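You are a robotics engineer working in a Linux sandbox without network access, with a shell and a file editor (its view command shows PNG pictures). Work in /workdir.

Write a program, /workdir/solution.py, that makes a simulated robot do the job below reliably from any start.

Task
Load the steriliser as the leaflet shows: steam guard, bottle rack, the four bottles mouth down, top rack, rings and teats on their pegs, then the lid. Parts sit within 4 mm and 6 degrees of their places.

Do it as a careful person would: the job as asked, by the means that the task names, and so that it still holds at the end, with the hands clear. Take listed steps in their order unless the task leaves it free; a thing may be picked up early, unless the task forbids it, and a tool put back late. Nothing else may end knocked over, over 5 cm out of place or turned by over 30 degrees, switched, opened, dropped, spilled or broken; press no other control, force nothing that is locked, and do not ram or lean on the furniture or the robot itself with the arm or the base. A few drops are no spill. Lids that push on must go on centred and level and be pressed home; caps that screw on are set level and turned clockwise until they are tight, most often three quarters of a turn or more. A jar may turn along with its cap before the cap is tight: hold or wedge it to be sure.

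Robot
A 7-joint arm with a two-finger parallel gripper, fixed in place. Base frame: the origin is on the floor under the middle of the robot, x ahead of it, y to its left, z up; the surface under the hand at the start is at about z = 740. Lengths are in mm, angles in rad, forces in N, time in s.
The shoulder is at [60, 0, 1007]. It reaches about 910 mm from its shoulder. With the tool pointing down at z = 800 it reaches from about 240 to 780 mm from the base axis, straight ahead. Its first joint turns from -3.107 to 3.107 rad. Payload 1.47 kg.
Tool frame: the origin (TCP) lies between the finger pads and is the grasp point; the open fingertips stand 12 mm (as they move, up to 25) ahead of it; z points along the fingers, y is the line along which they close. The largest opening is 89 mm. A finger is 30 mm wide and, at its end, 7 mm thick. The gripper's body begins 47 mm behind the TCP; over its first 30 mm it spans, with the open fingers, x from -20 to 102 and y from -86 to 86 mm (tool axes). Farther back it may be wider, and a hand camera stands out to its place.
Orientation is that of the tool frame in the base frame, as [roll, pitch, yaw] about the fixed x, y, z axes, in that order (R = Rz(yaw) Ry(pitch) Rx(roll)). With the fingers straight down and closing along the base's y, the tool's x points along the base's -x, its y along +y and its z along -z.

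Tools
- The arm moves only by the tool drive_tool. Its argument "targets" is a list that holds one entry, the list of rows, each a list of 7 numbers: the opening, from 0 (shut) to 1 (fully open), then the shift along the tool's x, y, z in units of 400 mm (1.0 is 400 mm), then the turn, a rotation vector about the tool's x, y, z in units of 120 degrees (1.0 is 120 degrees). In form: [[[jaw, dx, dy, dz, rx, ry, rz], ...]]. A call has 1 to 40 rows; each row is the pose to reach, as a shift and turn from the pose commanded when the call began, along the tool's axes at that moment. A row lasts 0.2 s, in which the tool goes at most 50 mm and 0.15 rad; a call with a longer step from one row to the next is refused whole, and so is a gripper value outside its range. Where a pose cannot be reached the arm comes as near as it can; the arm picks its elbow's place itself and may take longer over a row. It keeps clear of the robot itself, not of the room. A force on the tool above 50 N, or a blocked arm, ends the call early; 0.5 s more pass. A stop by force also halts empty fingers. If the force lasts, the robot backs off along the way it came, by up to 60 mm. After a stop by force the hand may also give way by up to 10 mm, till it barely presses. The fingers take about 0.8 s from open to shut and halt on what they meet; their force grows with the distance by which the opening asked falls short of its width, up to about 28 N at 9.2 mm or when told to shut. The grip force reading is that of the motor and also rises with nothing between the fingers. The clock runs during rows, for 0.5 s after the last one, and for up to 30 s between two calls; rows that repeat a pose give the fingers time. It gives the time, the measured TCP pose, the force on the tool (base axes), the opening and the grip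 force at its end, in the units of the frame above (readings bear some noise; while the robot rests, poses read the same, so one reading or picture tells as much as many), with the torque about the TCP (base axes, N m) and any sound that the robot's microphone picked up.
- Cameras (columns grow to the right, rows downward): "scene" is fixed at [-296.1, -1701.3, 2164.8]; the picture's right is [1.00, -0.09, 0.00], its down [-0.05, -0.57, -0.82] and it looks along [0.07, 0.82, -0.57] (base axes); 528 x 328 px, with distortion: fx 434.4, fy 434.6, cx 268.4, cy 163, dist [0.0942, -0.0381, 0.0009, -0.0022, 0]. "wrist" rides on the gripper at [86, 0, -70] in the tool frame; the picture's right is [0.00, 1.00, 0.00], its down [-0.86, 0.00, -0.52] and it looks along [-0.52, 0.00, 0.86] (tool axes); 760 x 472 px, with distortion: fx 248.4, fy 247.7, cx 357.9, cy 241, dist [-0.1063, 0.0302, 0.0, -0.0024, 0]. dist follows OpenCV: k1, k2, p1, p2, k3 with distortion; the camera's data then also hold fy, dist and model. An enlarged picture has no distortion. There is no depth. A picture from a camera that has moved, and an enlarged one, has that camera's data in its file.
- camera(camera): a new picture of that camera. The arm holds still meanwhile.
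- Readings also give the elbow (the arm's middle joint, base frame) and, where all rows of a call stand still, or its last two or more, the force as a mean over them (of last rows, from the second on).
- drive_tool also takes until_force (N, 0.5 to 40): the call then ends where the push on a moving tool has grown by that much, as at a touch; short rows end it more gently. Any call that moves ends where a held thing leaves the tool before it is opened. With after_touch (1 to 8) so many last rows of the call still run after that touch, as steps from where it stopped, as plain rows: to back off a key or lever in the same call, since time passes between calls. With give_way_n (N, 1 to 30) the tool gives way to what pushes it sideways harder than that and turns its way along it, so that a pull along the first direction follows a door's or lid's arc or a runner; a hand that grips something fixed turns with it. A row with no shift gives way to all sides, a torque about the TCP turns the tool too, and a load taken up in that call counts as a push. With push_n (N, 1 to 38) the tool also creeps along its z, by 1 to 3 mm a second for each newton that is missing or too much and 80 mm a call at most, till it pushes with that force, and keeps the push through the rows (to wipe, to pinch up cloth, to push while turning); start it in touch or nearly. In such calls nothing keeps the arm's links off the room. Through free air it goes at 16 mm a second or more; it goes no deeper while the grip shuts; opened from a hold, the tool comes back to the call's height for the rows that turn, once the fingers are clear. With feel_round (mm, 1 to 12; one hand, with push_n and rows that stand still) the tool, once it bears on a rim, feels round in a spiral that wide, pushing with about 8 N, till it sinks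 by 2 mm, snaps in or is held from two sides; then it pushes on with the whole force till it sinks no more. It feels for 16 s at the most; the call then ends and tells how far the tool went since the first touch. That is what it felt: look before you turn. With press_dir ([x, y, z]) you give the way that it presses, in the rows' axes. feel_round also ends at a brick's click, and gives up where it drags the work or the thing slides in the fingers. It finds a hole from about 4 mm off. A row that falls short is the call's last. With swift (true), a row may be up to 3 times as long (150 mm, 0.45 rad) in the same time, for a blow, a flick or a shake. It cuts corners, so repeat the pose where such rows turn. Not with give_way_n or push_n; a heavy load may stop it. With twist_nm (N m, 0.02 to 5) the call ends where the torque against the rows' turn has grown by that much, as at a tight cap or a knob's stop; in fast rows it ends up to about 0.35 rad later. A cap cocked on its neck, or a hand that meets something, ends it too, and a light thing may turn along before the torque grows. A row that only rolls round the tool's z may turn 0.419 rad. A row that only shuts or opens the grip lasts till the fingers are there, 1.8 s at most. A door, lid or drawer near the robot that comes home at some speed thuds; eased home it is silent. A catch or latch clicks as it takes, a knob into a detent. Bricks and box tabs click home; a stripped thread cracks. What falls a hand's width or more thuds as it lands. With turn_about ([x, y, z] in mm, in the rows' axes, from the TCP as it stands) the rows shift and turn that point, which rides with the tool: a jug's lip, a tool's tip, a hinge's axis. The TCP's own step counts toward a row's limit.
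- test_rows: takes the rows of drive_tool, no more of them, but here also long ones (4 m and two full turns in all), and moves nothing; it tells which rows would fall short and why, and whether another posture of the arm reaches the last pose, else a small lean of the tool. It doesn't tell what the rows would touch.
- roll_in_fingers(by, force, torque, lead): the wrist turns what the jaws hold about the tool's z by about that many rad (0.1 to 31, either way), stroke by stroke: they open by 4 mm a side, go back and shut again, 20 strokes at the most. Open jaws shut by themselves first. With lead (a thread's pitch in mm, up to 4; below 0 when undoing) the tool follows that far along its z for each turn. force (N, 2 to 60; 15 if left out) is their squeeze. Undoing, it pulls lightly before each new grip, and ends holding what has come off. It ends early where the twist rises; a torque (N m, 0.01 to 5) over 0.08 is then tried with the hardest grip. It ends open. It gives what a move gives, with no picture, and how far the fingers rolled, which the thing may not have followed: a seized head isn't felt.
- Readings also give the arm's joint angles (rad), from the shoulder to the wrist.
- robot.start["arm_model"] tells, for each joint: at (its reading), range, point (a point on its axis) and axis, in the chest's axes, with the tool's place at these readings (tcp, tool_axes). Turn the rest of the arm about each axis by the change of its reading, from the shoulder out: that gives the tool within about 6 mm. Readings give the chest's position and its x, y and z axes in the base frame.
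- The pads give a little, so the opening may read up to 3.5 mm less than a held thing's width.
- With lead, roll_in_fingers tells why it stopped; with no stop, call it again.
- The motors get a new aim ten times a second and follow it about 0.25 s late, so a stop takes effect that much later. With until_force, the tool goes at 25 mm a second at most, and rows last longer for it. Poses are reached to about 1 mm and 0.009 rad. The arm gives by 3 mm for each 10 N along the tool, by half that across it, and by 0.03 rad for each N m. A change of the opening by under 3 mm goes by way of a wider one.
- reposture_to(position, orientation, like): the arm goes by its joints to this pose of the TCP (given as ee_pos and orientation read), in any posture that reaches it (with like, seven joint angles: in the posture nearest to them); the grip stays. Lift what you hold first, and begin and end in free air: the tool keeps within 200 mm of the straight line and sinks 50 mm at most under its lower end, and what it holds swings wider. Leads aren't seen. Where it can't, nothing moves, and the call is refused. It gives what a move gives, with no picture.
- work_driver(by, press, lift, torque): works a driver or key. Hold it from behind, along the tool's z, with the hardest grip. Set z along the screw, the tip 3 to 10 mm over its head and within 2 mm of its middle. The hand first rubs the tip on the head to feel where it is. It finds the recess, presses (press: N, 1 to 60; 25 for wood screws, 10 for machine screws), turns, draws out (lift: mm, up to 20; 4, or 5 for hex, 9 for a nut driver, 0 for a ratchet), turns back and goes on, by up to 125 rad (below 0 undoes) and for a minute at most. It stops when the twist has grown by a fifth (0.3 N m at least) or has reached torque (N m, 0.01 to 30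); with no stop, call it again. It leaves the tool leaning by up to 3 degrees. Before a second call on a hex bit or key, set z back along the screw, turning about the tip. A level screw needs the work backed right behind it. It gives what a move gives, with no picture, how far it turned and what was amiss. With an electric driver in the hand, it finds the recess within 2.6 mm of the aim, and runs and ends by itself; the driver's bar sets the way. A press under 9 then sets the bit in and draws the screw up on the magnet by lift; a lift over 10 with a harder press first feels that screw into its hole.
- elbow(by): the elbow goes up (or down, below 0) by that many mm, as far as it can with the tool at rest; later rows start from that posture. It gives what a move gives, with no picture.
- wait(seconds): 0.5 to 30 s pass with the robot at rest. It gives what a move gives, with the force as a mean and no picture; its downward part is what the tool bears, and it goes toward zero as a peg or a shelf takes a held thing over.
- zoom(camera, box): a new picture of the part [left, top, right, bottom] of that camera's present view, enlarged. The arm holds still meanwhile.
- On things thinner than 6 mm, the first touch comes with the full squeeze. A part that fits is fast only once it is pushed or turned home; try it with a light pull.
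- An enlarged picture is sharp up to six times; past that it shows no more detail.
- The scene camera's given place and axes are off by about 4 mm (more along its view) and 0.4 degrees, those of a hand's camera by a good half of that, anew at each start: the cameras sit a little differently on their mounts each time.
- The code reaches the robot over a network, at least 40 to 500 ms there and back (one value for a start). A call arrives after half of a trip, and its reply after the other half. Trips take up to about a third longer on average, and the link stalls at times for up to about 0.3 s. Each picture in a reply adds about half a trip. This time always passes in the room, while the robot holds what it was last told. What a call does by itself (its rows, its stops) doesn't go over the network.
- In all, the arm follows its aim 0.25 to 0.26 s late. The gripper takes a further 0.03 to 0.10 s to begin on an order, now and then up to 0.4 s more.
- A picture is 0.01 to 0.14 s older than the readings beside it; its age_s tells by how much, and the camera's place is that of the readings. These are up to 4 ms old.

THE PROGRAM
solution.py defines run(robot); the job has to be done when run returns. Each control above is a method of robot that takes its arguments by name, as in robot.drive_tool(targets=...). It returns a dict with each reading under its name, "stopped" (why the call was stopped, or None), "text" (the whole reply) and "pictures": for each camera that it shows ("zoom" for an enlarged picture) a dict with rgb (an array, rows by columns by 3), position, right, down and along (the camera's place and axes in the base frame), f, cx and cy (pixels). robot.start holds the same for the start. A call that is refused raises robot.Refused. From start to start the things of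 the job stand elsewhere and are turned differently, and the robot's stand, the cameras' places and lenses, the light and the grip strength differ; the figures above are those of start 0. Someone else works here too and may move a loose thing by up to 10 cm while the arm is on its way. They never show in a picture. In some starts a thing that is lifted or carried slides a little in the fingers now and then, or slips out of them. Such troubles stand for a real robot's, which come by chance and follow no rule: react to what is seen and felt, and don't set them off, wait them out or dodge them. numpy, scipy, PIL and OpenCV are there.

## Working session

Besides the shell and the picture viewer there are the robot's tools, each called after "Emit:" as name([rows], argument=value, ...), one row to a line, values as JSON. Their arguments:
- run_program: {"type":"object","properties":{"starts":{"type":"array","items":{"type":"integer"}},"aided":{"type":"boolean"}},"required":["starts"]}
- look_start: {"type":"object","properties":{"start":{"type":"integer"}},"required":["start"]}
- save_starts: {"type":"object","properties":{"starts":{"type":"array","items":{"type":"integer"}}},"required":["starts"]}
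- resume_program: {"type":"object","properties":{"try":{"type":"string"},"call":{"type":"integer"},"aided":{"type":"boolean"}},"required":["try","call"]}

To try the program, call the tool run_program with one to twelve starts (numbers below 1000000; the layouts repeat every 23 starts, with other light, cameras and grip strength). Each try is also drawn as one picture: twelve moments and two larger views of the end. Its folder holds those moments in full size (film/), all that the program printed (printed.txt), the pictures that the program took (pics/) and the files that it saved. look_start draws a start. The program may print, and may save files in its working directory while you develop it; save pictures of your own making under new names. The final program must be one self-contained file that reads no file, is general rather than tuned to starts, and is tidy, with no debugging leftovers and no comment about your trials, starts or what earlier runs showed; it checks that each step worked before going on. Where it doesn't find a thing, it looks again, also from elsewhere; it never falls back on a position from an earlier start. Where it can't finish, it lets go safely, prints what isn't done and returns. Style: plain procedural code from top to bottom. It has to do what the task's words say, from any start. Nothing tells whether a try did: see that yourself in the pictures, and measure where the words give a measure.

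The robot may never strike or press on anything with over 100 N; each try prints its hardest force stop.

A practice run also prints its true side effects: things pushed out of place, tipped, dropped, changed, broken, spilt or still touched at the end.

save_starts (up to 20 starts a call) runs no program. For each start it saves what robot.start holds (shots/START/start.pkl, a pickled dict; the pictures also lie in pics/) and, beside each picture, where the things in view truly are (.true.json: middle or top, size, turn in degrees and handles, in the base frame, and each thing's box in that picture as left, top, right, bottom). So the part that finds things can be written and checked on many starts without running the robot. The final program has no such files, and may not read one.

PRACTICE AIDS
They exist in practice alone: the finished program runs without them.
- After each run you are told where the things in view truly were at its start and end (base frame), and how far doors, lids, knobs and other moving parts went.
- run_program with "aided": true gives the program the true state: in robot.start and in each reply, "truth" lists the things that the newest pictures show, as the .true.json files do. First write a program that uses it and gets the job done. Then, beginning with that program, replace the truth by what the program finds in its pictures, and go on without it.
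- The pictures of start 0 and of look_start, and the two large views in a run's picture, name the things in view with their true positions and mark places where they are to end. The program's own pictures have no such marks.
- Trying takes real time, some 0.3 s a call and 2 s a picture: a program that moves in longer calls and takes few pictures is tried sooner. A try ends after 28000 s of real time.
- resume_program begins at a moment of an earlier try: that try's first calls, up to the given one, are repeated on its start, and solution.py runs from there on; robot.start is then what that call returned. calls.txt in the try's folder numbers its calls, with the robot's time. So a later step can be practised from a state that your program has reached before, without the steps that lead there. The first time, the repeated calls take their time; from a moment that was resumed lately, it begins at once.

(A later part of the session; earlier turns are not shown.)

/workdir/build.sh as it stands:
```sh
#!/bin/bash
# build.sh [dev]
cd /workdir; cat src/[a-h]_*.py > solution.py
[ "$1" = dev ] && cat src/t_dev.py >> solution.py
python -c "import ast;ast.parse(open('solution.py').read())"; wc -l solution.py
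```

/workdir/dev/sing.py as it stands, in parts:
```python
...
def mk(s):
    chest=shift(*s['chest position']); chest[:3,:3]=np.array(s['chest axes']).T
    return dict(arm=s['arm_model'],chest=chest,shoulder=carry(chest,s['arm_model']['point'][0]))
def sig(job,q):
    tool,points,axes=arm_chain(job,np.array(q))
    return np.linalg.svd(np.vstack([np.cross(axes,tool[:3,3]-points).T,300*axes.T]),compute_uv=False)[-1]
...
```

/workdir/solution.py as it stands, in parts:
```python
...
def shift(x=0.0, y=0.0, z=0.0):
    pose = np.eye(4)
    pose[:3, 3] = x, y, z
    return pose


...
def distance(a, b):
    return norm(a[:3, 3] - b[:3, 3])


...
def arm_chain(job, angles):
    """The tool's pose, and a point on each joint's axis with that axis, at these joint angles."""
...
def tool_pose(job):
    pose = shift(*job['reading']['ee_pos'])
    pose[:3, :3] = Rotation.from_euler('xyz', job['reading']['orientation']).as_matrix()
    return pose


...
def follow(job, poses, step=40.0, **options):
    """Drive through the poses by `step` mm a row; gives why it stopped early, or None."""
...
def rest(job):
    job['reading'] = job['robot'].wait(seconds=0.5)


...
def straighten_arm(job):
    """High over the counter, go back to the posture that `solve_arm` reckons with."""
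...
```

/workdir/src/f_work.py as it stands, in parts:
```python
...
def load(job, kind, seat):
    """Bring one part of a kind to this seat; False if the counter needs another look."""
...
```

```bash
cd /workdir; cat src/f_work.py
```

```text
# ---------------------------------------------------------------- handling the parts


def still_there(job, thing, reach):
    """Look at a loose part again and note exactly where it is; False if it is gone.

    A part that fell may rest tilted on a tray's rim, so a poor level fit is tried with a tilt.
    """
    kind, picture = thing['kind'], picture_of(job, thing)
    spin = reach / 2 if kind in SQUARE else 0
    freedom = (2, 0, 4, reach) if kind in LYING else (1, 0, 0, spin)
    pose, quality, _ = fit(job, [picture], kind, thing['pose'], (reach, reach, *freedom), reach)
    if quality < 0.6 and kind not in LYING and standing_low(thing['pose']):
        tilted, better, _ = fit(job, [picture], kind, pose, (reach, reach, 4, 6, 6, spin), 8)
        if better > max(quality + 0.2, 0.6):
            pose, quality = tilted, better
    if quality > 0.45:
        move_thing(job, thing, pose)
    return quality > 0.45


def holding(job):
    """Whether something keeps the shut fingers apart."""
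    return job['reading']['opening'] > 3


def measure_held(job):
    """See how the part sits in the fingers, where it may have slid; False if it is not there."""
    thing, kind = job['held'], job['held']['kind']
    thing['pose'] = tool_pose(job) @ job['grip']
    picture, best = take_picture(job, skin(thing)), 0.4
    spread = (4, 4, 4, 5, 5, 3) if kind in SQUARE else (4, 1, 4, 1, 6, 0)
    expected = picture['tool'] @ job['grip']
    for slide in (0, 5, 10, 15):
        pose, quality, _ = fit(job, [picture], kind, shift(z=-slide) @ expected, spread, 6,
                               pivot=job['way']['lowest'] + 8)
        if quality > best:
            job['grip'], best = inv(picture['tool']) @ pose, quality + 0.04
        if best > 0.95:
            break
    return holding(job)


def let_go(job):
    """Open the fingers a little and draw them up clear of the part."""
    thing, way = job['held'], job['way']
    thing['pose'], job['held'] = tool_pose(job) @ job['grip'], None
    set_jaw(job, max(way['width'], job['reading']['opening']) + 9)
    withdraw(job, HEIGHT[thing['kind']] - way['lowest'] + 15)


def reach_round(job, thing, way):
    """Bring the open fingers down round a standing part, looking at it again at each stage."""
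    hold = inv(thing['pose']) @ way['pose']
    over = shift(z=HEIGHT[thing['kind']] - way['lowest'] + 8)
    hover = shift(z=40) @ over @ way['pose']
    job['jaw'] = way['opening'] if rise_to_open(job, hover) else WIDEST
    if travel(job, hover) or not still_there(job, thing, 10):
        return False
    job['jaw'] = way['opening']
    if follow(job, [over @ thing['pose'] @ hold], 20) or not still_there(job, thing, 6):
        return False
    settle(job, over @ thing['pose'] @ hold)
    if follow(job, [thing['pose'] @ hold], 4, until_force=4) or not still_there(job, thing, 4):
        return False
    settle(job, thing['pose'] @ hold)
    return True


def take(job, thing, way):
    """Grip a standing part in this way and lift it; False if that fails."""
    if not reach_round(job, thing, way):
        withdraw(job, HEIGHT[thing['kind']] - way['lowest'] + 15)
        return False
    set_jaw(job, 0)
    rest(job)
    job.update(held=thing, way=way, origin=thing['pose'],
               grip=inv(tool_pose(job)) @ thing['pose'])
    job['grip'][1, 3] = 0
    if abs(job['reading']['opening'] - way['width']) > 4:
        let_go(job)
        return False
    depth = sunk(relief(job), carry(thing['pose'], load_points(thing['kind'])))
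    lifted = shift(z=max(25, depth + 12)) @ tool_pose(job)
    if not follow(job, [lifted], 10) and measure_held(job):
        return True
    stand_at(job, job['origin'])
    return False


def stance_at(job, place):
    """The best tool pose that sets the held part at a place, or None."""
    kind, maps = job['held']['kind'], maps_round(job, job['held'], place)
    return seat_stance(job, maps, kind, place, inv(job['grip']), job['way']['width'])[1]


def height_over(job, place):
    """How far the held part is above a place."""
    return (tool_pose(job) @ job['grip'])[2, 3] - place[2, 3]


def lower(job, place, beyond=3.0):
    """Let the held part down by feel until it bears, to `beyond` under this place at most."""
    goal = place @ inv(job['grip'])
    touch = height_over(job, place) > 16 and follow(job, [shift(z=8) @ goal], 4, until_force=4)
    if not touch:
        follow(job, [shift(z=-beyond) @ goal], 1.5, until_force=4)
    return height_over(job, place)


def feel_in(job):
    """Let the held part feel its way off a rim and down."""
    down = -tool_pose(job)[2, :3]
    job['reading'] = job['robot'].drive_tool(targets=[[[0.0] * 7] * 2], push_n=8, feel_round=3,
                                             press_dir=down.tolist())
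    rest(job)


def find_stack(job, kind):
    """Look at the part of the steriliser that guides this kind; False if it is not in its place."""
    base = one(job, 'base')
    guide = one(job, 'top rack') if SEATS[kind][0] == 'top rack' else base
    picture, spread = picture_of(job, guide), (8, 8, 0.3, 0, 0, 4)
    fits = [fit(job, [picture], guide['kind'], guide['pose'], spread, reach) for reach in (2, 8)]
    pose, quality, _ = max(fits, key=lambda result: result[1])
    if quality < 0.4:
        return False
    if guide is not base and gap(pose, guide['pose']) > 4:
        move_thing(job, base, pose @ inv(guide['pose']) @ base['pose'])
    move_thing(job, guide, pose)
    return True


def lookout(job, kind, goal):
    """A pose near a seat from which the camera sees past the held part to the steriliser."""
    above, heading = shift(z=SEATS[kind][2] + 30) @ goal, turn(z=yaw_of(goal))
    asides = []
    if kind in SQUARE:
        asides = carry(heading, [(-40, 170, 0), (-40, -170, 0), (-110, 0, 0)])
    if SEATS[kind][0] == 'top rack':
        inward = (one(job, 'top rack')['pose'] - goal @ job['grip'])[:3, 3] * [1, 1, 0]
        asides = [inward + carry(heading, (-65, 0, 0))]
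    views = [raised(job, shift(*aside) @ above) for aside in asides]
    return min((view for view in views if arm_is_free(job, relief(job), view)),
               key=lambda view: gap(view, tool_pose(job)), default=above)


def put(job, thing, seat):
    """Carry the held part to its seat and set it in; False if it does not get there."""
    kind = thing['kind']
    bearer, entry = one(job, SEATS[kind][0]), SEATS[kind][2]
    for _ in range(3):
        place = bearer['pose'] @ seat
        goal = stance_at(job, place)
        if goal is None:
            return False
        place = inv(bearer['pose']) @ goal @ job['grip']
        if kind != 'lid' and (travel(job, lookout(job, kind, goal)) or not find_stack(job, kind)):
            return False
        place = bearer['pose'] @ place
        if travel(job, shift(z=entry + 12) @ place @ inv(job['grip'])) or not measure_held(job):
            return False
        goal = shift(z=entry + 4) @ place @ inv(job['grip'])
        follow(job, [goal], 10)
        settle(job, goal, job['grip'][:3, 3], 0.4)
        height = lower(job, place, 0 if bearer['kind'] == 'top rack' else 3)
        if 2 < height < 26 and holding(job) and kind in ('guard', *SQUARE):
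            feel_in(job)
        if not holding(job):
            return False
        if height_over(job, place) < 2:
            return True
        follow(job, [shift(z=entry + 12 - height_over(job, place)) @ tool_pose(job)], 10)
        if not measure_held(job):
            return False
    return False


def set_down(job, place):
    """Carry the held part to a place and lower it; False if it does not come to stand there."""
    goal = stance_at(job, place)
    goal = place @ inv(job['grip']) if goal is None else goal
    return not travel(job, raised(job, goal)) and lower(job, goal @ job['grip']) < 15


def stand_at(job, place):
    """Stand the part at a place, else at a free one, else on what lies below it, and let go."""
    done = not holding(job) or set_down(job, place)
    done = done or not holding(job) or set_down(job, free_places(job, job['held'], place)[0])
    if not done and holding(job):
        part = tool_pose(job) @ job['grip']
        lower(job, shift(z=TABLE - part[2, 3]) @ part)
    let_go(job)


def view_over(job, thing, lean, back):
    """A pose in reach from which the camera looks at a thing's top; else the present pose."""
    top, present = carry(thing['pose'], (0, 0, HEIGHT[thing['kind']])), tool_pose(job)
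    headings = [yaw_of(present), *(bearing(job, thing['pose'])[0] + np.array([0, 45, -45]))]
    views = (raised(job, aimed(top, heading, lean, back)) for heading in headings)
    return next((view for view in views if arm_is_free(job, relief(job), view)), present)


def check_seat(job, thing, seat):
    """Whether a part that was let go sits in its seat; None if it does not show near there."""
    kind, place = thing['kind'], one(job, SEATS[thing['kind']][0])['pose'] @ seat
    middle, spin = (0, 0, HEIGHT[kind] / 2), 2 if kind in SQUARE else 0
    level = shift(*thing['pose'][:2, 3], place[2, 3]) @ turn(z=yaw_of(thing['pose']))
    thing['pose'], verdict = level, None
    for lean, back in ((31, 200), (31, 160)) if kind == 'guard' else ((10, 200), (31, 240)):
        travel(job, view_over(job, thing, lean, back))
        picture = picture_of(job, thing)
        upright, quality, _ = fit(job, [picture], kind, level, (4, 4, 0, 0, 0, spin), 6)
        tilted, better, _ = fit(job, [picture], kind, level, (4, 4, 4, 4, 4, spin), 8)
        if max(quality, better) > 0.35:
            thing['pose'] = tilted if better > quality + 0.3 else upright
            miss = inv(place) @ thing['pose']
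            askew = max(tilt_of(miss), abs(wrap(yaw_of(miss), 90)) if spin else 0)
            verdict = norm(carry(miss, middle) - middle) < 3.5 and askew < 4
        if verdict:
            break
    return verdict


def choose_pick(job, things, place):
    """One of these parts and the way to take it to a place, a sure grip first; else two Nones."""
    choice = None, None
    for thing in things:
        way = plan_pick(job, thing, place)
        if way and way['cost'] < LAST_RESORT:
            return thing, way
        if way:
            choice = thing, way
    return choice


def load(job, kind, seat):
    """Bring one part of a kind to this seat; False if the counter needs another look."""
    things = loose(job, kind)
    for _ in range(4):
        place = one(job, SEATS[kind][0])['pose'] @ seat
        there = [thing for thing in things if gap(thing['pose'], place) < 20]
        seated = check_seat(job, there[0], seat) if there else False
        if seated:
            there[0]['seat'] = seat
            return True
        if seated is None:
            return False
        thing, way = choose_pick(job, there or things, place)
        keep_posture(job)
        if thing is None or not take(job, thing, way):
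            return False
        things = [thing]
        if way['cost'] >= LAST_RESORT:
            stand_at(job, free_places(job, thing, job['origin'])[0])
        elif put(job, thing, seat):
            let_go(job)
        else:
            stand_at(job, job['origin'])
            if gap(thing['pose'], place) >= 20:
                return False
    return False


def look_closely(job, thing, kind):
    """See from close by whether a part stands or lies; if it does not show, doubt that place."""
    travel(job, view_over(job, thing, 31, 200 + HEIGHT[kind] / 2))
    picture = take_picture(job, carry(thing['pose'], circle(HEIGHT[kind] + 20, 0)))
    count = len(job['things'])
    forget(job, thing)
    find(job, [picture], kind)
    if len(job['things']) < count:
        job['doubted'].append(thing['pose'])
        find(job, job['survey'], kind)


def set_upright(job, thing, kind):
    """Take a part that lies on its side, turn the hand in the air, and stand it at a free place."""
    way = plan_righting(job, thing, kind)
    keep_posture(job)
    if not way or not take(job, thing, way):
        return
    straighten_arm(job)
    arrived = not travel(job, shift(z=180) @ way['goal']) and measure_held(job)
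    thing['kind'], job['grip'] = kind, job['grip'] @ inv(way['upright'])
    place = way['goal'] @ inv(way['upright'] @ way['hold'])
    if arrived and lower(job, place) < 15:
        let_go(job)
    else:
        stand_at(job, place)
    withdraw(job, 100)


def recover(job, kind):
    """Find out anew where everything is, and stand up a part of this kind that has tipped over."""
    take_stock(job)
    if kind in TIPPED:
        for thing in loose(job, *postures(kind)):
            if standing_low(thing['pose']):
                look_closely(job, thing, kind)
        if loose(job, 'lying ' + kind):
            set_upright(job, loose(job, 'lying ' + kind)[0], kind)
            take_stock(job)


def all_known(job):
    return len(job['things']) == len(FURNITURE) + sum(len(seats) for _, seats, _ in SEATS.values())


def load_all(job):
    """Find everything and load it in order, as far as that goes."""
    straighten_arm(job)
    for _ in range(3):
        take_stock(job)
        if all_known(job) and job['calibrated']:
            break
    if not job['calibrated']:
        return
    for kind, (_, seats, _) in SEATS.items():
        for seat in seats:
            for _ in range(5):
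                if load(job, kind, seat):
                    break
                recover(job, kind)
            else:
                return


def run(robot):
    start = robot.start
    chest = shift(*start['chest position'])
    chest[:3, :3] = np.array(start['chest axes']).T
    job = {'robot': robot, 'reading': start, 'arm': start['arm_model'], 'chest': chest,
           'shoulder': carry(chest, start['arm_model']['point'][0]), 'jaw': WIDEST,
           'held': None, 'way': None, 'grip': None, 'origin': None, 'things': [], 'rounds': 0,
           'survey': [], 'doubted': [], 'skew': np.eye(4), 'cast': np.ones(3), 'calibrated': False}
    job['mount'] = inv(tool_pose(job)) @ view_of(start['pictures']['wrist'])
    job['mounts'] = [job['mount']]
    try:
        load_all(job)
    except robot.Refused as refusal:
        print('The robot refused a move:', refusal)
        if job['held']:
            stand_at(job, job['origin'])
        withdraw(job)
    travel(job, station(job, bearing(job, tool_pose(job))[0], 380, 1150, 20))
    for kind, (_, seats, _) in SEATS.items():
        loaded = sum(thing['kind'] == kind and thing['seat'] is not None for thing in job['things'])
        if loaded < len(seats):
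            print(f'Not done: {kind} ({loaded} of {len(seats)} loaded)')
```

```bash
cd /workdir; cat src/e_survey.py
```

```text
# ---------------------------------------------------------------- taking stock

FURNITURE = ('rack tray', 'draining tray', 'base', 'leaflet')
LOOSE = ('lid', 'rack', 'top rack', 'bottle', 'guard', 'ring', 'teat')
TRAY_TINT = (0.913, 1.0, 1.138)


def skin(thing):
    return carry(thing['pose'], np.vstack(SHAPE[thing['kind']]))


def in_front(picture, points, pose, foot):
    """Whether these points of something at `pose` may hide what stands at `foot`."""
    way = (points.mean(0) - foot)[:2]
    if points[:, 2].max() <= foot[2] + 3:
        return False
    return way @ (picture['view'][:2, 3] - foot[:2]) > 0 if norm(way) > 15 else pose[2, 3] > foot[2]


def screened(job, picture, thing):
    """The picture with whatever stands in front of a thing masked out."""
    clear = picture['clear'].copy()
    for other in job['things']:
        held = other is job['held']
        if other is thing or other['kind'] == 'leaflet' or held and other['kind'] == 'lid':
            continue
        pose = picture['tool'] @ job['grip'] if held else other['pose']
        for piece in SHAPE[other['kind']][other['kind'] in TRAYS:]:
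            if held or in_front(picture, carry(pose, piece), pose, thing['pose'][:3, 3]):
                cover(job, picture, clear, carry(pose, piece))
    if in_well(job, thing, thing['pose']):
        wall = np.ones_like(clear)
        cover(job, picture, wall, carry(one(job, 'base')['pose'], WELL))
        clear[wall > 0] = 0
    return dict(picture, clear=clear)


def picture_of(job, thing):
    """A new picture, enlarged round a thing, with whatever hides it masked out."""
    return screened(job, take_picture(job, skin(thing)), thing)


def in_sight(job, picture, thing):
    """The share of a thing that the picture shows."""
    return read(picture['clear'], project(job, picture, skin(thing))[None]).mean()


def best_views(job, pictures, thing):
    """The three pictures that show a thing best: whole and from above."""
    middle = carry(thing['pose'], (0, 0, HEIGHT[thing['kind']] / 2))
    worth = [(in_sight(job, picture, thing) * steepness(picture, middle)) ** 2
             for picture in pictures]
    return [screened(job, pictures[k], thing) for k in np.argsort(worth, kind='stable')[-3:]]


def floor_under(job, pose):
    """The height of the counter or tray under a pose."""
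    for thing in job['things']:
        if thing['kind'] in TRAYS:
            if all(abs((inv(thing['pose']) @ pose)[:2, 3]) < SHAPE[thing['kind']][0].max(0)[:2]):
                return TRAY_FLOOR
    return TABLE


def standing_low(pose):
    """Whether a pose is on the counter or a tray, and not up on the steriliser."""
    return pose[2, 3] < TABLE + 15


def measure_standing(job, pictures, thing, reach):
    """The pose of a thing that stands on the counter or a tray, and how well it shows there."""
    kind, pose = thing['kind'], thing['pose'].copy()
    if standing_low(pose):
        pose[2, 3] = TABLE if kind in FURNITURE else floor_under(job, pose)
    spin = 3 * reach if kind in LYING else reach / 2 if CONTOURS[kind][2] else 0
    views = best_views(job, pictures, thing)
    return fit(job, views, kind, pose, (reach, reach, 0, 0, 0, spin), reach)[:2]


def post_shows(job, pictures, pose):
    """How plainly the tall post that tells the bottle rack from the top rack stands at a pose."""
    points = carry(pose, [(0, 0, z) for z in range(90, 140, 5)])
    pixels = [project(job, picture, points)[None] for picture in pictures]
    colours = np.vstack([read(picture['rgb'], spots)[read(picture['clear'], spots) > 0]
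                         for picture, spots in zip(pictures, pixels)])
    return likeness('rack', colours / job['cast']).sum() / max(len(colours), 1)


def sightings(job, pictures, kind, count):
    """Things of a kind that the pictures may show on the counter, each with how sure that is."""
    found, furniture = [], loose(job, *FURNITURE[:3])
    for score, pose in sweep(job, pictures, kind, (400, 130, TABLE + 2), 680, count):
        facing = abs(wrap(yaw_of(pose) + 90 - bearing(job, pose)[0])) < 90
        if kind == 'leaflet' and not facing:
            continue
        if kind == 'draining tray' and not facing:
            pose = pose @ turn(z=180)
        if kind not in FURNITURE and all(gap(pose, other['pose']) > 550 for other in furniture):
            continue
        pose, quality = measure_standing(job, pictures, {'kind': kind, 'pose': pose}, 10)
        score += quality - 0.3 * sum(gap(pose, place) < 15 for place in job['doubted'])
        if score > (1 if kind in LYING else 0.7):
            post = post_shows(job, pictures, pose) if kind == 'rack' else 0
            found.append((score + 2 * post, {'kind': kind, 'pose': pose, 'seat': None}))
    return found


def find(job, pictures, kind):
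    """Add the things of a kind that are not yet known, as far as the pictures show them."""
    missing = len(SEATS[kind][1]) if kind in SEATS else 1
    missing -= sum(thing['kind'] in postures(kind) for thing in job['things'])
    if not missing:
        return
    count = missing + 3 + len(job['doubted'])
    found = sightings(job, pictures, kind, count)
    if kind in TIPPED and job['rounds'] > 1:
        found += sightings(job, pictures, 'lying ' + kind, count + 2)
    trays = [thing for thing in job['things'] if thing['kind'] in TRAYS]
    room = box_points((-190, 20, 2), (190, 140, 2), 20) if kind == 'leaflet' else circle(5, 5)
    for _, thing in sorted(found, key=lambda choice: -choice[0]):
        taken = sunk(relief(job, trays if kind in LOOSE else ()), carry(thing['pose'], room)) > 0
        if missing and not taken:
            job['things'].append(thing)
            missing -= 1


def look_from(job, direction, out, z, lean):
    """A wide picture from high up, with the hand this far out in this direction."""
    keep_posture(job)
    travel(job, station(job, direction, out, z, lean))
    return take_picture(job)


def balance_colours(job, pictures):
    """Take the colour cast from the draining tray, which is too dark to be overexposed."""
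    spots = carry(one(job, 'draining tray')['pose'], box_points((-140, -110, 4), (140, 40, 4), 20))
    colours = np.vstack([read(picture['rgb'] * picture['clear'][..., None],
                              project(job, picture, spots)[None])[0] for picture in pictures])
    colours = colours[colours.min(1) > 15]
    if len(colours):
        job['cast'] = np.median(colours / colours[:, 1:2], axis=0) / TRAY_TINT


def move_thing(job, thing, pose):
    """Note where a thing is. One look counts only in part against the base's calibrated place."""
    if thing['kind'] == 'base':
        if job['calibrated'] and gap(pose, thing['pose']) < 3:
            pose = blend(thing['pose'], pose, 0.25)
        for other in job['things']:
            if other['seat'] is not None:
                other['pose'] = pose @ inv(thing['pose']) @ other['pose']
    thing['pose'] = pose


def forget(job, thing):
    job['things'] = [other for other in job['things'] if other is not thing]


def loose(job, *kinds):
    return [thing for thing in job['things'] if thing['kind'] in kinds and thing['seat'] is None]


def restore(job, thing):
    """Take a piece of furniture back on the list, at its new place if it was found elsewhere."""
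    found = one(job, thing['kind'])
    job['things'].append(thing)
    if found:
        forget(job, found)
        turned = wrap(yaw_of(found['pose']) - yaw_of(thing['pose']))
        quarters = wrap(turned, 90) - turned if thing['kind'] == 'base' else 0
        move_thing(job, thing, found['pose'] @ turn(z=quarters))


def review(job, pictures, kinds):
    """Keep the things of these kinds that still show where they were, and find the others."""
    for kind in kinds:
        gone = []
        for thing in loose(job, *postures(kind)):
            pose, quality = measure_standing(job, pictures, thing, 8)
            if quality > 0.5:
                move_thing(job, thing, pose)
            else:
                gone.append(thing)
                forget(job, thing)
        find(job, pictures, kind)
        if gone and kind in FURNITURE:
            restore(job, gone[0])


def take_stock(job):
    """Look over the whole counter, from other places each time, and note where everything is."""
    job['rounds'] += 1
    swing = wrap(13 * (job['rounds'] - 1), 32)
    pictures = [look_from(job, direction + swing, 330, 1150, 33)
                for direction in (-45, -10, 25, 60, 90)]
    review(job, pictures, FURNITURE[:3])
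    if not one(job, 'base'):
        return
    if one(job, 'draining tray') and not job['calibrated']:
        balance_colours(job, pictures)
    directions = [bearing(job, thing['pose'])[0] for thing in job['things']
                  if thing['kind'] in FURNITURE[:3]]
    for direction in sorted([*directions, min(directions) - 18], reverse=True):
        pictures.append(look_from(job, direction - abs(swing) / 2, 620, 1130, 30))
    if not job['calibrated']:
        review(job, pictures, ('leaflet', *LOOSE[:4]))
        job['calibrated'] = calibrate(job)
    review(job, pictures, (*TRAYS, 'leaflet', *LOOSE))
    job['survey'] = pictures


def calibrate(job):
    """Find how the camera truly sits on the hand by looking at the base from several sides."""
    base, pictures = one(job, 'base'), []
    top, direction = carry(base['pose'], (0, 0, 50)), bearing(job, base['pose'])[0]
    heights, hand = cv2.dilate(relief(job), disc(25)), hand_points(WIDEST)
    sides = (0, 31, 380), (75, 20, 270), (-75, 20, 270), (0, 0, 250), (0, 45, 280)
    for swing, lean, nearest in sides:
        for back in range(nearest, 420, 30):
            pose = aimed(top, direction + swing, lean, back)
            if sunk(heights, carry(pose, hand)) < -10 and arm_is_free(job, heights, pose):
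                keep_posture(job)
                travel(job, pose)
                pictures.append(picture_of(job, base))
                break
    if len(pictures) < 2:
        return False
    pose, quality, skew = fit(job, pictures, 'base', base['pose'], (5, 5, 1, 0, 0, 3), 10,
                              skew_spread=(4, 4, 5, 0.5, 0.5, 0.5))
    if quality > 0.6:
        base['pose'], job['skew'] = pose, skew
    return quality > 0.6
```

```bash
cd /workdir; export OMP_NUM_THREADS=1; nproc; cat dev/plan2.py; cat dev/vis.py | head -40; cat src/t_dev.py; cat > dev/sing2.py <<'E'
from sing import *
R=[]
for d in sorted(glob.glob('runs/0*')):
    if int(d[5:8])<25 or not os.path.exists(d+'/meta.pkl'): continue
    M=pickle.load(open(d+'/meta.pkl','rb')); job=mk(pickle.load(open(d+'/start.pkl','rb')))
    for i,m in enumerate(M):
        if m.get('joints') is None: continue
        R.append([sig(job,m['joints']),*m['joints']])
R=np.array(R)
st=R[:,4]<1.2
print('stretched',st.sum(),np.percentile(R[st,0],[0,1,5,25,50]).round())
print('others',(~st).sum(),np.percentile(R[~st,0],[0,1,2,5,10,25,50]).round())
for lo,hi in((0,20),(20,30),(30,40),(40,50),(50,60)):
    k=(R[:,0]>=lo)&(R[:,0]<hi)
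    print(lo,hi,k.sum(),'stretched',(k&st).sum(), 'q2',np.percentile(R[k&~st,2],[0,50,100]).round(2),'q6',np.percentile(R[k&~st,6],[0,50,100]).round(2),'q5',np.percentile(R[k&~st,5],[0,50,100]).round(2))
E
cd /workdir; PYTHONPATH=dev python dev/sing2.py
```

```text
1
from rv import *
import time
# offline: plan all the picks of a surveyed layout; report stances and unreachable arches
for d in sys.argv[1:]:
    M=loadrun(d); i=next(k for k,m in enumerate(M) if m['tag'] in ('look_at','still_there')); job=jobat(M,i); job['jaw']=WIDEST; job['calibrated']=True
    out=[]; t0=time.time()
    for kind,(on,seats,entry) in SEATS.items():
        for seat in seats:
            place=one(job,on)['pose']@seat
            th,way=choose_pick(job,loose(job,kind),place)
            if th is None: out.append(kind+':NONE'); break
            T=way['pose']; job.update(held=th,way=way,grip=inv(T)@th['pose'])
            job['reading']=dict(ee_pos=(shift(z=30)@T)[:3,3],orientation=Rotation.from_matrix(T[:3,:3]).as_euler('xyz'))
            G=stance_at(job,place)
            if G is None: out.append(kind+':NOSEAT'); job['held']=None; th['pose']=place; th['seat']=seat; continue
            L=lookout(job,kind,G) if kind!='lid' else shift(z=entry+12)@G
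            R=route(job,cv2.dilate(relief(job),disc(20)),moving_points(job),tool_pose(job),L)[0]; bad=sum(not in_reach(job,p) for p in R)
            if kind in('bottle','lid') or bad or way['cost']>=100: out.append('%s:%.0f/%.0f>%.0f%s%s'%(kind[:2],np.degrees(np.arcsin(T[2,0])),wrap(yaw_of(T)-bearing(job,T)[0]),wrap(yaw_of(G)-bearing(job,G)[0]),'!'*bad,'LR' if way['cost']>=100 else ''))
            job['held']=None; th['pose']=G@job['grip']; th['seat']=seat
    print(d,int(d.split('start')[1])%23,'out %.0f'%bearing(job,one(job,'base')['pose'])[1],' '.join(out),'%.0fs'%(time.time()-t0),flush=True)
from data import *
import types
S=types.ModuleType('S')
exec(compile(''.join(open('src/'+f).read() for f in sorted(os.listdir('src')) if f[0] in 'abcdefg'),'core','exec'),S.__dict__)
globals().update({k:v for k,v in S.__dict__.items() if not k.startswith('__')})
def tthings(tr):
    out=[]
    for t in tr or []:
        if t['name'] in NAMES:
            k=NAMES[t['name']]; c=t['centre']
            out.append(dict(kind=k,pose=shift(c[0],c[1],t['foot_top_z'][0])@turn(z=t['yaw']),tilt=t['tilt'],centre=np.array(c)))
    return out
def mkjob(n,wide):
    s=pickle.load(open(f'shots/{n}/start.pkl','rb')); chest=shift(*s['chest position']); chest[:3,:3]=np.array(s['chest axes']).T
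    job=dict(robot=types.SimpleNamespace(start=s),reading=s,arm=s['arm_model'],chest=chest,shoulder=carry(chest,s['arm_model']['point'][0]),jaw=WIDEST,held=None,grip=None,things=[],skew=np.eye(4),table=740.)
    job['mount']=np.linalg.inv(tool_pose(job))@view_of(s['pictures']['wrist']); job['mounts']=[job['mount']]
    w=wide[450:465,300:420].reshape(-1,3).mean(0); job['cast']=(w/w[1]).astype(np.float32)
    return job
def pic8(job,m): return make_picture(job,dict(m['pic'],rgb=rgb(m)),m['tool'],m['opening'])
def draw(job,pic,kind,pose,hidden=(),gain=1.5,im=None):
    clear=pic['clear']
    if im is None:
        im=np.clip(pic['rgb'][:,:,::-1]*gain,0,255).astype(np.uint8).copy()
        cv2.drawContours(im,cv2.findContours(clear,cv2.RETR_LIST,1)[0],-1,(255,128,0),1)
    P,N,Q,good=find_edges(job,pic,kind,pose,2.5)
    if len(P):
        uv=project(job,pic,carry(pose,P))
        for p,q,g in zip(uv,Q,good): cv2.circle(im,(int(p[0]*8),int(p[1]*8)),10,(0,255,0) if g and np.linalg.norm(p-q)<1.5 else (0,0,255),-1,cv2.LINE_AA,3)
    return im
def sheet(ims,cols,w,name='view/a.png'):
    ims=[cv2.resize(i,(w,int(w*473/760)),interpolation=cv2.INTER_AREA) for i in ims]
    while len(ims)%cols: ims.append(ims[0]*0)
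    cv2.imwrite(name,np.vstack([np.hstack(ims[i:i+cols]) for i in range(0,len(ims),cols)]))
def cal8(n,M):
    job=mkjob(n,rgb(M[1])); [pic8(job,m) for m in M[:5]]; C=[m for m in M if m['tag']=='cal']; B=[t for t in tthings(C[0]['truth']) if t['kind']=='base'][0]
    pose,q,job['skew']=fit(job,[pic8(job,m) for m in C],'base',B['pose']@shift(2,2,0),(5,5,1,0,0,3),10,skew_spread=(4,4,5,.5,.5,.5))
    return job,pose,q,B['pose']
def pic7(job,p): return make_picture(job,p,tool_pose(dict(reading=p['reading'])),88.8)


# ================================================================ dev logging (not in the final file)
import pickle, time, traceback
np.set_printoptions(precision=1, suppress=True, linewidth=200)
NAMES={'steriliser base':'base','steam guard':'guard','bottle rack':'rack','top rack':'top rack','steriliser lid':'lid','washed bottle':'bottle','washed ring':'ring','washed teat':'teat'}
LOG=[]; META=[]; DEV={}; TRUTH=[]
def log(*a):
    j=DEV.get('job'); LOG.append('%4.0f #%-3d p%-3d '%(j['reading']['time_s'] if j else 0,DEV.get('n',0),len(META)-1)+' '.join(str(x) for x in a))
class Spy:
    def __init__(s,robot): s.r=robot; s.start=robot.start; s.Refused=robot.Refused
    def __getattr__(s,name):
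        def call(**k):
            r=getattr(s.r,name)(**k); DEV['n']=DEV.get('n',0)+1; DEV['truth']=r.get('truth')
            if r.get('stopped') and 'as much as was asked' not in r['stopped']: log('STOP',name,r['stopped'][:230])
            t=r.get('text','')
            if name=='drive_tool': DEV['last']=t
            for w in ('thud','click','crack','heard','sound','short','left the'):
                if w in t and name!='zoom': log('TEXT',name,t[max(0,t.find(w)-100):t.find(w)+100].replace('\n',' ')); break
            return r
        return call
_make_picture=make_picture
def make_picture(job,shot,tool,opening):
    DEV['job']=job; pic=dict(shot); pic.pop('rgb')
    import inspect; st=inspect.stack(); tag=st[3 if st[2].function=='picture_of' else 2].function
    META.append(dict(tag=tag,pic=pic,tool=tool,opening=opening,truth=DEV.get('truth'),grip=job['grip'] if job['held'] else None,held=job['held']['kind'] if job['held'] else None,n=DEV.get('n'),
                     things=[dict(t) for t in job['things']],skew=job['skew'],cast=job['cast'],mount=job['mount'],joints=job['reading'].get('joint angles')))
    p=_make_picture(job,shot,tool,opening); p['i']=len(META)-1; return p
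def truth_near(kind,pose):
    if kind in LYING: pose=pose@LYING[kind]; kind=kind[6:]
    c=carry(pose,(0,0,HEIGHT[kind]/2)); T=[t for t in DEV.get('truth') or [] if NAMES.get(t['name'])==kind]
    if not T: return ''
    t=min(T,key=lambda t:np.linalg.norm(t['centre']-c)); return 'true%s tilt %s'%(np.array(t['centre'])-c,t['tilt'])
_fit=fit
def fit(job,pictures,kind,pose,spread,reach,*a,**k):
    r=_fit(job,pictures,kind,pose,spread,reach,*a,**k)
    import inspect; st=[f.function for f in inspect.stack()[1:4]]
    if 'find' not in st and 'sightings' not in st and not (st[0]=='measure_held' and r[1]<0.6 and np.linalg.norm(pose[:3,3]-(pictures[0]['tool']@job['grip'])[:3,3])>3):
        d=np.linalg.inv(pose)@r[0]; log('  fit',kind,st[0],'q%.2f'%r[1],'d',r[0][:3,3]-pose[:3,3],turn_of(d),truth_near(kind,r[0]) if len(pictures)==1 else '')
    return r
def traced(name):
    f=globals().get(name)
    if f is None: return
    def g(job,*a,**k):
        th=[x for x in a if isinstance(x,dict) and 'kind' in x]; d=(th[0]['kind']+str(th[0]['pose'][:3,3])) if th else ''
        log('>',name,d); r=f(job,*a,**k); log('<',name,r if not isinstance(r,np.ndarray) else r[:3,3],'F',job['reading'].get('wrist_force'),'op',job['reading'].get('opening')); return r
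    globals()[name]=g
for _n in ('take_stock','calibrate','take','put','lower','let_go','stand_at','check_seat','set_upright','look_closely','feel_in','straighten_arm'): traced(_n)
_follow=follow
def follow(job,poses,*a,**k):
    r=_follow(job,poses,*a,**k)
    if r=='fell short': log('SHORT',poses[-1][:3,3],job['reading']['text'].replace('\n',' | ')[:420],'PREV',DEV.get('last','').replace('\n',' | '))
    return r
_run=run
def run(robot):
    try: _run(Spy(robot))
    except Exception: log(traceback.format_exc()); print(traceback.format_exc()[-600:])
    finally:
        open('log.txt','w').write('\n'.join(LOG)+'\n'); pickle.dump(META,open('meta.pkl','wb')); pickle.dump({k:v for k,v in robot.start.items()},open('start.pkl','wb'))Traceback (most recent call last):
  File "/workdir/dev/sing2.py", line 1, in <module>
    from sing import *
  File "/workdir/dev/sing.py", line 1, in <module>
    from vis import *
  File "/workdir/dev/vis.py", line 1, in <module>
    from data import *
  File "/workdir/dev/data.py", line 3, in <module>
    import numpy as np, cv2
ModuleNotFoundError: No module named 'cv2'
```

```bash
cd /workdir; export OMP_NUM_THREADS=1; echo $PYTHONPATH; python dev/sing2.py; cat dev/rv.py; ls runs | awk -F_ '{print $1}' | uniq -c | tail -20 | tr '\n' ' '
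```

```text
stretched 569 [ 4. 38. 45. 55. 63.]
others 6367 [  1.  33.  43.  69.  79.  93. 106.]
0 20 22 stretched 1 q2 [-0.18 -0.01  0.26] q6 [-0.17 -0.14  0.04] q5 [-2.04 -0.    0.53]
20 30 38 stretched 0 q2 [-0.27 -0.05  0.32] q6 [-0.36  0.02  0.2 ] q5 [-2.24 -0.03  1.29]
30 40 48 stretched 8 q2 [-0.34 -0.03  0.22] q6 [-0.45  0.09  0.51] q5 [-1.8  -0.24  1.86]
40 50 125 stretched 51 q2 [-0.73 -0.2   0.34] q6 [-0.15  0.17  0.86] q5 [-2.54 -0.07  2.05]
50 60 253 stretched 183 q2 [-0.61  0.03  0.59] q6 [-0.66  0.24  1.24] q5 [-2.86 -0.06  1.22]
from vis import *
def loadrun(d):
    d=glob.glob('runs/'+d+'*')[0] if not os.path.isdir('runs/'+d) else 'runs/'+d
    M=pickle.load(open(d+'/meta.pkl','rb')); F=sorted(glob.glob(d+'/pics/*_zoom.png'),key=lambda f:int(os.path.basename(f).split('_')[0]))
    assert len(F)>=len(M),(len(F),len(M))
    s=pickle.load(open(d+'/start.pkl','rb'))
    for m,f in zip(M,F[len(F)-len(M):]): m['file']=f; m['start']=s
    return M
def jobat(M,i):
    m=M[i]; s=m['start']; chest=shift(*s['chest position']); chest[:3,:3]=np.array(s['chest axes']).T
    th=[dict(t) for t in m['things']]
    job=dict(robot=types.SimpleNamespace(start=s),reading=dict(ee_pos=m['tool'][:3,3],orientation=Rotation.from_matrix(m['tool'][:3,:3]).as_euler('xyz'),opening=m['opening']),arm=s['arm_model'],chest=chest,shoulder=carry(chest,s['arm_model']['point'][0]),jaw=m['opening'],held=None,grip=m['grip'],things=th,skew=m['skew'],cast=m['cast'],mount=m['mount'],mounts=[m['mount']]*(i+1),doubted=[],survey=[],rounds=1)
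    if m['held']: job['held']=min([t for t in th if t['kind']==m['held'] and t['seat'] is None],key=lambda t:min(gap(t['pose'],x['tool']) for x in M[max(0,i-4):i+1] if x['held']))
    return job
def picat(job,M,i): m=M[i]; return make_picture(job,dict(m['pic'],rgb=rgb(m)),m['tool'],m['opening'])
def label(im,t): cv2.putText(im,str(t),(8,28),0,0.9,(0,255,255),2); return im
if __name__=='__main__':
    ims=[]
    for a in sys.argv[1:]:
        p=a.split(':'); M=loadrun(p[0])
        for i in p[1].split(','):
            i=int(i); job=jobat(M,i); pic=picat(job,M,i)
            if len(p)>2:
                T=[t for t in job['things'] if t['kind']==p[2]]
                if job['held'] and job['held']['kind']==p[2]: ims.append(label(draw(job,pic,p[2],pic['tool']@job['grip'],gain=1.3),i)); continue
                t=min(T,key=lambda t:np.linalg.norm(project(job,pic,t['pose'][:3,3])-[380,236])); ims.append(label(draw(job,screened(job,pic,t),p[2],t['pose'],gain=1.3),i))
            else: ims.append(label(np.clip(pic['rgb'][:,:,::-1]*1.3,0,255).astype(np.uint8).copy(),i))
    sheet(ims,min(3,len(ims)),600)
      1 022       1 023       1 024       1 025       6 026       4 027       2 028       4 029       4 030       4 031       3 032      12 033      11 034       2 035      12 036       3 037       2 038       2 039      10 040       1 041 
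```

```bash
cd /workdir; export OMP_NUM_THREADS=1; cat > src/t_sing.py <<'E'


def sig(job,q):
    tool,points,axes=arm_chain(job,np.array(q))
    return np.linalg.svd(np.vstack([np.cross(axes,tool[:3,3]-points).T,300*axes.T]),compute_uv=False)[-1]
def load_all(job):
    np.set_printoptions(precision=2,suppress=True,linewidth=200)
    straighten_arm(job)
    for q2,q6 in ((0,0.5),(0,0.3),(0,0.2),(0,0.12),(0.2,-0.14),(0,0.05),(0.1,-0.14),(0.016,-0.02),(0,-0.1)):
        straighten_arm(job)
        pose=arm_chain(job,np.array([0.7,q2,0,1.75,0,q6,0]))[0]
        follow(job,[pose]); errs=[]
        s0=sig(job,job['reading']['joint angles'])
        for d in ((0,4,0),(0,-4,0),(0,0,0),(0,15,0),(0,0,-25),(0,0,0)):
            goal=pose@shift(*d)
            follow(job,[goal],10); errs.append(distance(tool_pose(job),goal))
        rest(job); a=tool_pose(job); rest(job)
        print('q2 %.2f q6 %.2f z %.0f sig %.0f/%.0f'%(q2,q6,pose[2,3],s0,sig(job,job['reading']['joint angles'])),np.array(errs),'drift %.1f'%distance(a,tool_pose(job)),np.array(job['reading']['joint angles']))
E
./build.sh; cat src/t_sing.py >> solution.py; cat > /tmp/z.py <<'E'
import sys; sys.path.insert(0,'dev')
from sing import *
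job=mk(pickle.load(open('shots/0/start.pkl','rb')))
for q2,q6 in ((0,0.5),(0,0.3),(0,0.2),(0,0.12),(0.2,-0.14),(0,0.05),(0.1,-0.14),(0.016,-0.02),(0,-0.1)):
    q=np.array([0.7,q2,0,1.75,0,q6,0]); print(arm_chain(job,q)[0][:3,3].round(),round(sig(job,q)))
E
python /tmp/z.py
```

```text
1481 solution.py
[ 552.  415. 1219.] 83
[ 563.  424. 1269.] 58
[ 565.  426. 1294.] 46
[ 566.  427. 1315.] 36
[ 606.  461. 1244.] 22
[ 565.  426. 1333.] 28
[ 585.  443. 1314.] 12
[ 568.  428. 1340.] 20
[ 561.  423. 1371.] 10
```

```bash
cd /workdir; export OMP_NUM_THREADS=1; sed -i 's/1\.75/2.2/' /tmp/z.py src/t_sing.py; python /tmp/z.py; ./build.sh; cat src/t_sing.py >> solution.py
```

```text
[480. 354. 970.] 87
[ 506.  376. 1009.] 59
[ 517.  385. 1030.] 46
[ 524.  392. 1048.] 35
[547. 411. 985.] 24
[ 530.  396. 1065.] 26
[ 546.  410. 1049.] 12
[ 536.  401. 1072.] 18
[ 539.  404. 1102.] 8
1481 solution.py
```

Emit:
run_program(starts=[174], aided=true)

```text
start 174: the program ran to its end; ended at 131 s after 104 calls; force stops 0; side effects: none; picture: runs/042_start174/film.png
truly, at the start (base frame, mm): steriliser base middle [385.0, 489.0, 769.0], turned -55.0 degrees; steam guard middle [275.0, 627.0, 753.0], turned 26.0 degrees; bottle rack middle [128.0, 534.0, 817.0], turned -45.0 degrees; top rack middle [4.0, 658.0, 761.0], turned -45.0 degrees; steriliser lid middle [144.0, 780.0, 848.0], turned -45.0 degrees; washed bottle middle [598.0, 117.0, 800.0], turned -112.0 degrees; washed ring middle [432.0, 265.0, 754.0], turned 41.0 degrees; washed teat middle [652.0, 361.0, 758.0], turned 164.0 degrees; washed bottle middle [761.0, 366.0, 796.0], turned 140.0 degrees; washed ring middle [225.0, 364.0, 750.0], turned -179.0 degrees; washed teat middle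 [320.0, 193.0, 758.0], turned -138.0 degrees; washed bottle middle [537.0, 203.0, 800.0], turned -93.0 degrees; washed ring middle [270.0, 290.0, 750.0], turned 142.0 degrees; washed teat middle [506.0, 122.0, 762.0], turned 93.0 degrees; washed bottle middle [824.0, 172.0, 796.0], turned 150.0 degrees; washed ring middle [572.0, 435.0, 750.0], turned -99.0 degrees
truly, at the end (base frame, mm): steriliser base middle [385.0, 489.0, 769.0], turned -55.0 degrees; steam guard middle [275.0, 627.0, 753.0], turned 26.0 degrees; bottle rack middle [128.0, 534.0, 817.0], turned -45.0 degrees; top rack middle [4.0, 658.0, 761.0], turned -45.0 degrees; steriliser lid middle [144.0, 780.0, 848.0], turned -45.0 degrees; washed bottle middle [598.0, 117.0, 800.0], turned -112.0 degrees; washed ring middle [432.0, 265.0, 754.0], turned 41.0 degrees; washed teat middle [652.0, 361.0, 758.0], turned 164.0 degrees; washed bottle middle [761.0, 366.0, 796.0], turned 140.0 degrees; washed ring middle [225.0, 364.0, 750.0], turned -179.0 degrees; washed teat middle [320.0, 193.0, 758.0], turned -138.0 degrees; washed bottle middle [537.0, 203.0, 800.0], turned -93.0 degrees; washed ring middle [270.0, 290.0, 750.0], turned 142.0 degrees; washed teat middle [506.0, 122.0, 762.0], turned 93.0 degrees; washed bottle middle [824.0, 172.0, 796.0], turned 150.0 degrees; washed ring middle [572.0, 435.0, 750.0], turned -99.0 degrees
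q2 0.00 q6 0.50 z 970 sig 87/86 [0.9  0.95 0.33 1.06 1.04 0.62] drift 0.1 [ 0.88 -0.   -0.18  2.2   0.    0.5   0.  ]
q2 0.00 q6 0.30 z 1009 sig 61/60 [1.24 0.92 0.34 0.58 0.75 0.32] drift 0.1 [ 0.65  0.    0.05  2.2  -0.01  0.3   0.01]
q2 0.00 q6 0.20 z 1030 sig 48/46 [1.39 0.53 0.88 1.24 0.82 1.04] drift 0.0 [ 0.65 -0.    0.06  2.2   0.    0.2  -0.  ]
q2 0.00 q6 0.12 z 1049 sig 37/36 [0.83 1.66 0.75 1.6  0.98 1.52] drift 0.1 [ 0.63 -0.    0.07  2.2  -0.01  0.13  0.01]
q2 0.20 q6 -0.14 z 985 sig 24/24 [1.03 1.41 0.82 1.64 0.91 1.1 ] drift 0.1 [ 0.69  0.2   0.    2.2  -0.05 -0.14  0.04]
q2 0.00 q6 0.05 z 1065 sig 28/27 [2.11 1.1  1.71 1.15 0.7  1.25] drift 0.0 [ 0.64 -0.    0.07  2.2   0.02  0.05 -0.02]
q2 0.10 q6 -0.14 z 1049 sig 13/13 [0.45 1.28 1.93 1.17 0.92 1.29] drift 0.0 [ 0.63  0.1   0.03  2.18 -0.25 -0.12  0.22]
q2 0.02 q6 -0.02 z 1072 sig 17/17 [0.69 0.99 0.58 1.82 1.75 0.71] drift 0.1 [ 0.59  0.02  0.1   2.2  -0.09 -0.02  0.08]
q2 0.00 q6 -0.10 z 1102 sig 9/8 [0.86 0.31 0.99 1.98 1.62 0.61] drift 0.0 [ 0.44  0.    0.27  2.2   0.05 -0.1  -0.04]
Not done: guard (0 of 1 loaded)
Not done: rack (0 of 1 loaded)
Not done: bottle (0 of 4 loaded)
Not done: top rack (0 of 1 loaded)
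Not done: ring (0 of 4 loaded)
Not done: teat (0 of 4 loaded)
Not done: lid (0 of 1 loaded)
```

```bash
cd /workdir; ls runs/041*/ runs/040_start174; cat runs/041*/printed.txt | cut -c1-260 | head -60; tail -n 5 runs/041*/calls.txt | cut -c1-200; wc -l runs/040_start174/calls.txt
```

```text
runs/040_start174:
calls.txt
film.png
printed.txt
solution.py

runs/041_start174/:
calls.txt
film
film.png
printed.txt
solution.py
time_s: 434.4
ee_pos: [230.4, 358.6, 794.3]
orientation: [3.138, -0.349, 1.138]
wrist_force: [6.3, -3.7, 0.4]
moment: [0.18, 0.51, 0.2]
opening: 48.3
gripper_force: 27.9
joint angles: [1.075, 0.016, 0.047, 2.796, -0.03, -0.019, 0.012]
elbow: [88.9, 51.7, 1296.9]
joints allow a turn about the tool's z of: [3.316, -4.014]
chest position: [0.5, -0.5, 1006.9]
chest axes: [[1.0, 0.0, -0.0004], [0.0, 1.0, 0.0006], [0.0004, -0.0006, 1.0]]
436.0 [257.2, 350.4, 793.8] [3.133, -0.379, 1.068] F [-26.5, 19.9, 8.4] op 48.3 q [1.045, 0.042, -0.002, 2.793, -0.047, -0.07, 0.024] the arm was blocked; the commanded pose is now the measured one
437.1 [335.5, 290.1, 784.9] [3.135, -0.333, 0.855] F [16.3, -19.0, -3.0] op 48.3 q [0.855, 0.059, -0.023, 2.773, 0.08, -0.023, -0.101] None
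438.1 [308.3, 325.6, 794.5] [3.131, -0.358, 0.957] F [-20.1, 19.9, 3.3] op 48.3 q [0.867, 0.047, 0.066, 2.761, 0.108, -0.024, -0.129] None
439.2 [332.6, 292.9, 786.3] [-3.138, -0.335, 0.854] F [18.8, -20.6, -3.2] op 48.3 q [0.817, 0.056, 0.044, 2.772, 0.166, -0.021, -0.162] None
333 434.4 s drive_tool
334 436.0 s wait
335 437.1 s wait
336 438.1 s wait
337 439.2 s wait
666 runs/040_start174/calls.txt
```

```bash
cd /workdir; sed -n 300,345p runs/040_start174/calls.txt | tr '\n' ';'; tail -30 runs/041*/solution.py
```

```text
300 387.3 s drive_tool;301 388.1 s drive_tool;302 388.9 s drive_tool;303 390.4 s drive_tool;304 408.7 s drive_tool;305 409.8 s wait;306 411.6 s drive_tool;307 413.2 s drive_tool;308 414.3 s wait;309 415.3 s drive_tool;310 416.4 s wait;311 416.5 s zoom;312 420.9 s drive_tool;313 422.0 s wait;314 422.0 s zoom;315 423.4 s drive_tool;316 424.4 s wait;317 424.5 s zoom;318 425.5 s drive_tool;319 426.2 s drive_tool;320 427.0 s drive_tool;321 427.8 s drive_tool;322 428.6 s drive_tool;323 430.5 s drive_tool;324 431.6 s wait;325 431.7 s zoom;326 432.6 s drive_tool;327 433.4 s drive_tool;328 434.2 s drive_tool;329 434.9 s drive_tool;330 435.7 s drive_tool;331 437.4 s drive_tool;332 438.4 s wait;333 439.9 s drive_tool;334 441.0 s wait;335 441.1 s zoom;336 445.9 s drive_tool;337 447.0 s wait;338 450.0 s drive_tool;339 451.1 s wait;340 452.4 s drive_tool;341 454.9 s drive_tool;342 455.9 s drive_tool;343 458.0 s drive_tool;344 462.2 s drive_tool;345 463.3 s wait;def show(r):
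    print(r['time_s'], r['ee_pos'], r['orientation'], 'F', r['wrist_force'], 'op', r['opening'], 'q', r['joint angles'], r['stopped'])
def run(robot):
    print(robot.start['text'][:1200])
    for _ in range(4):
        show(robot.wait(seconds=0.5))
```

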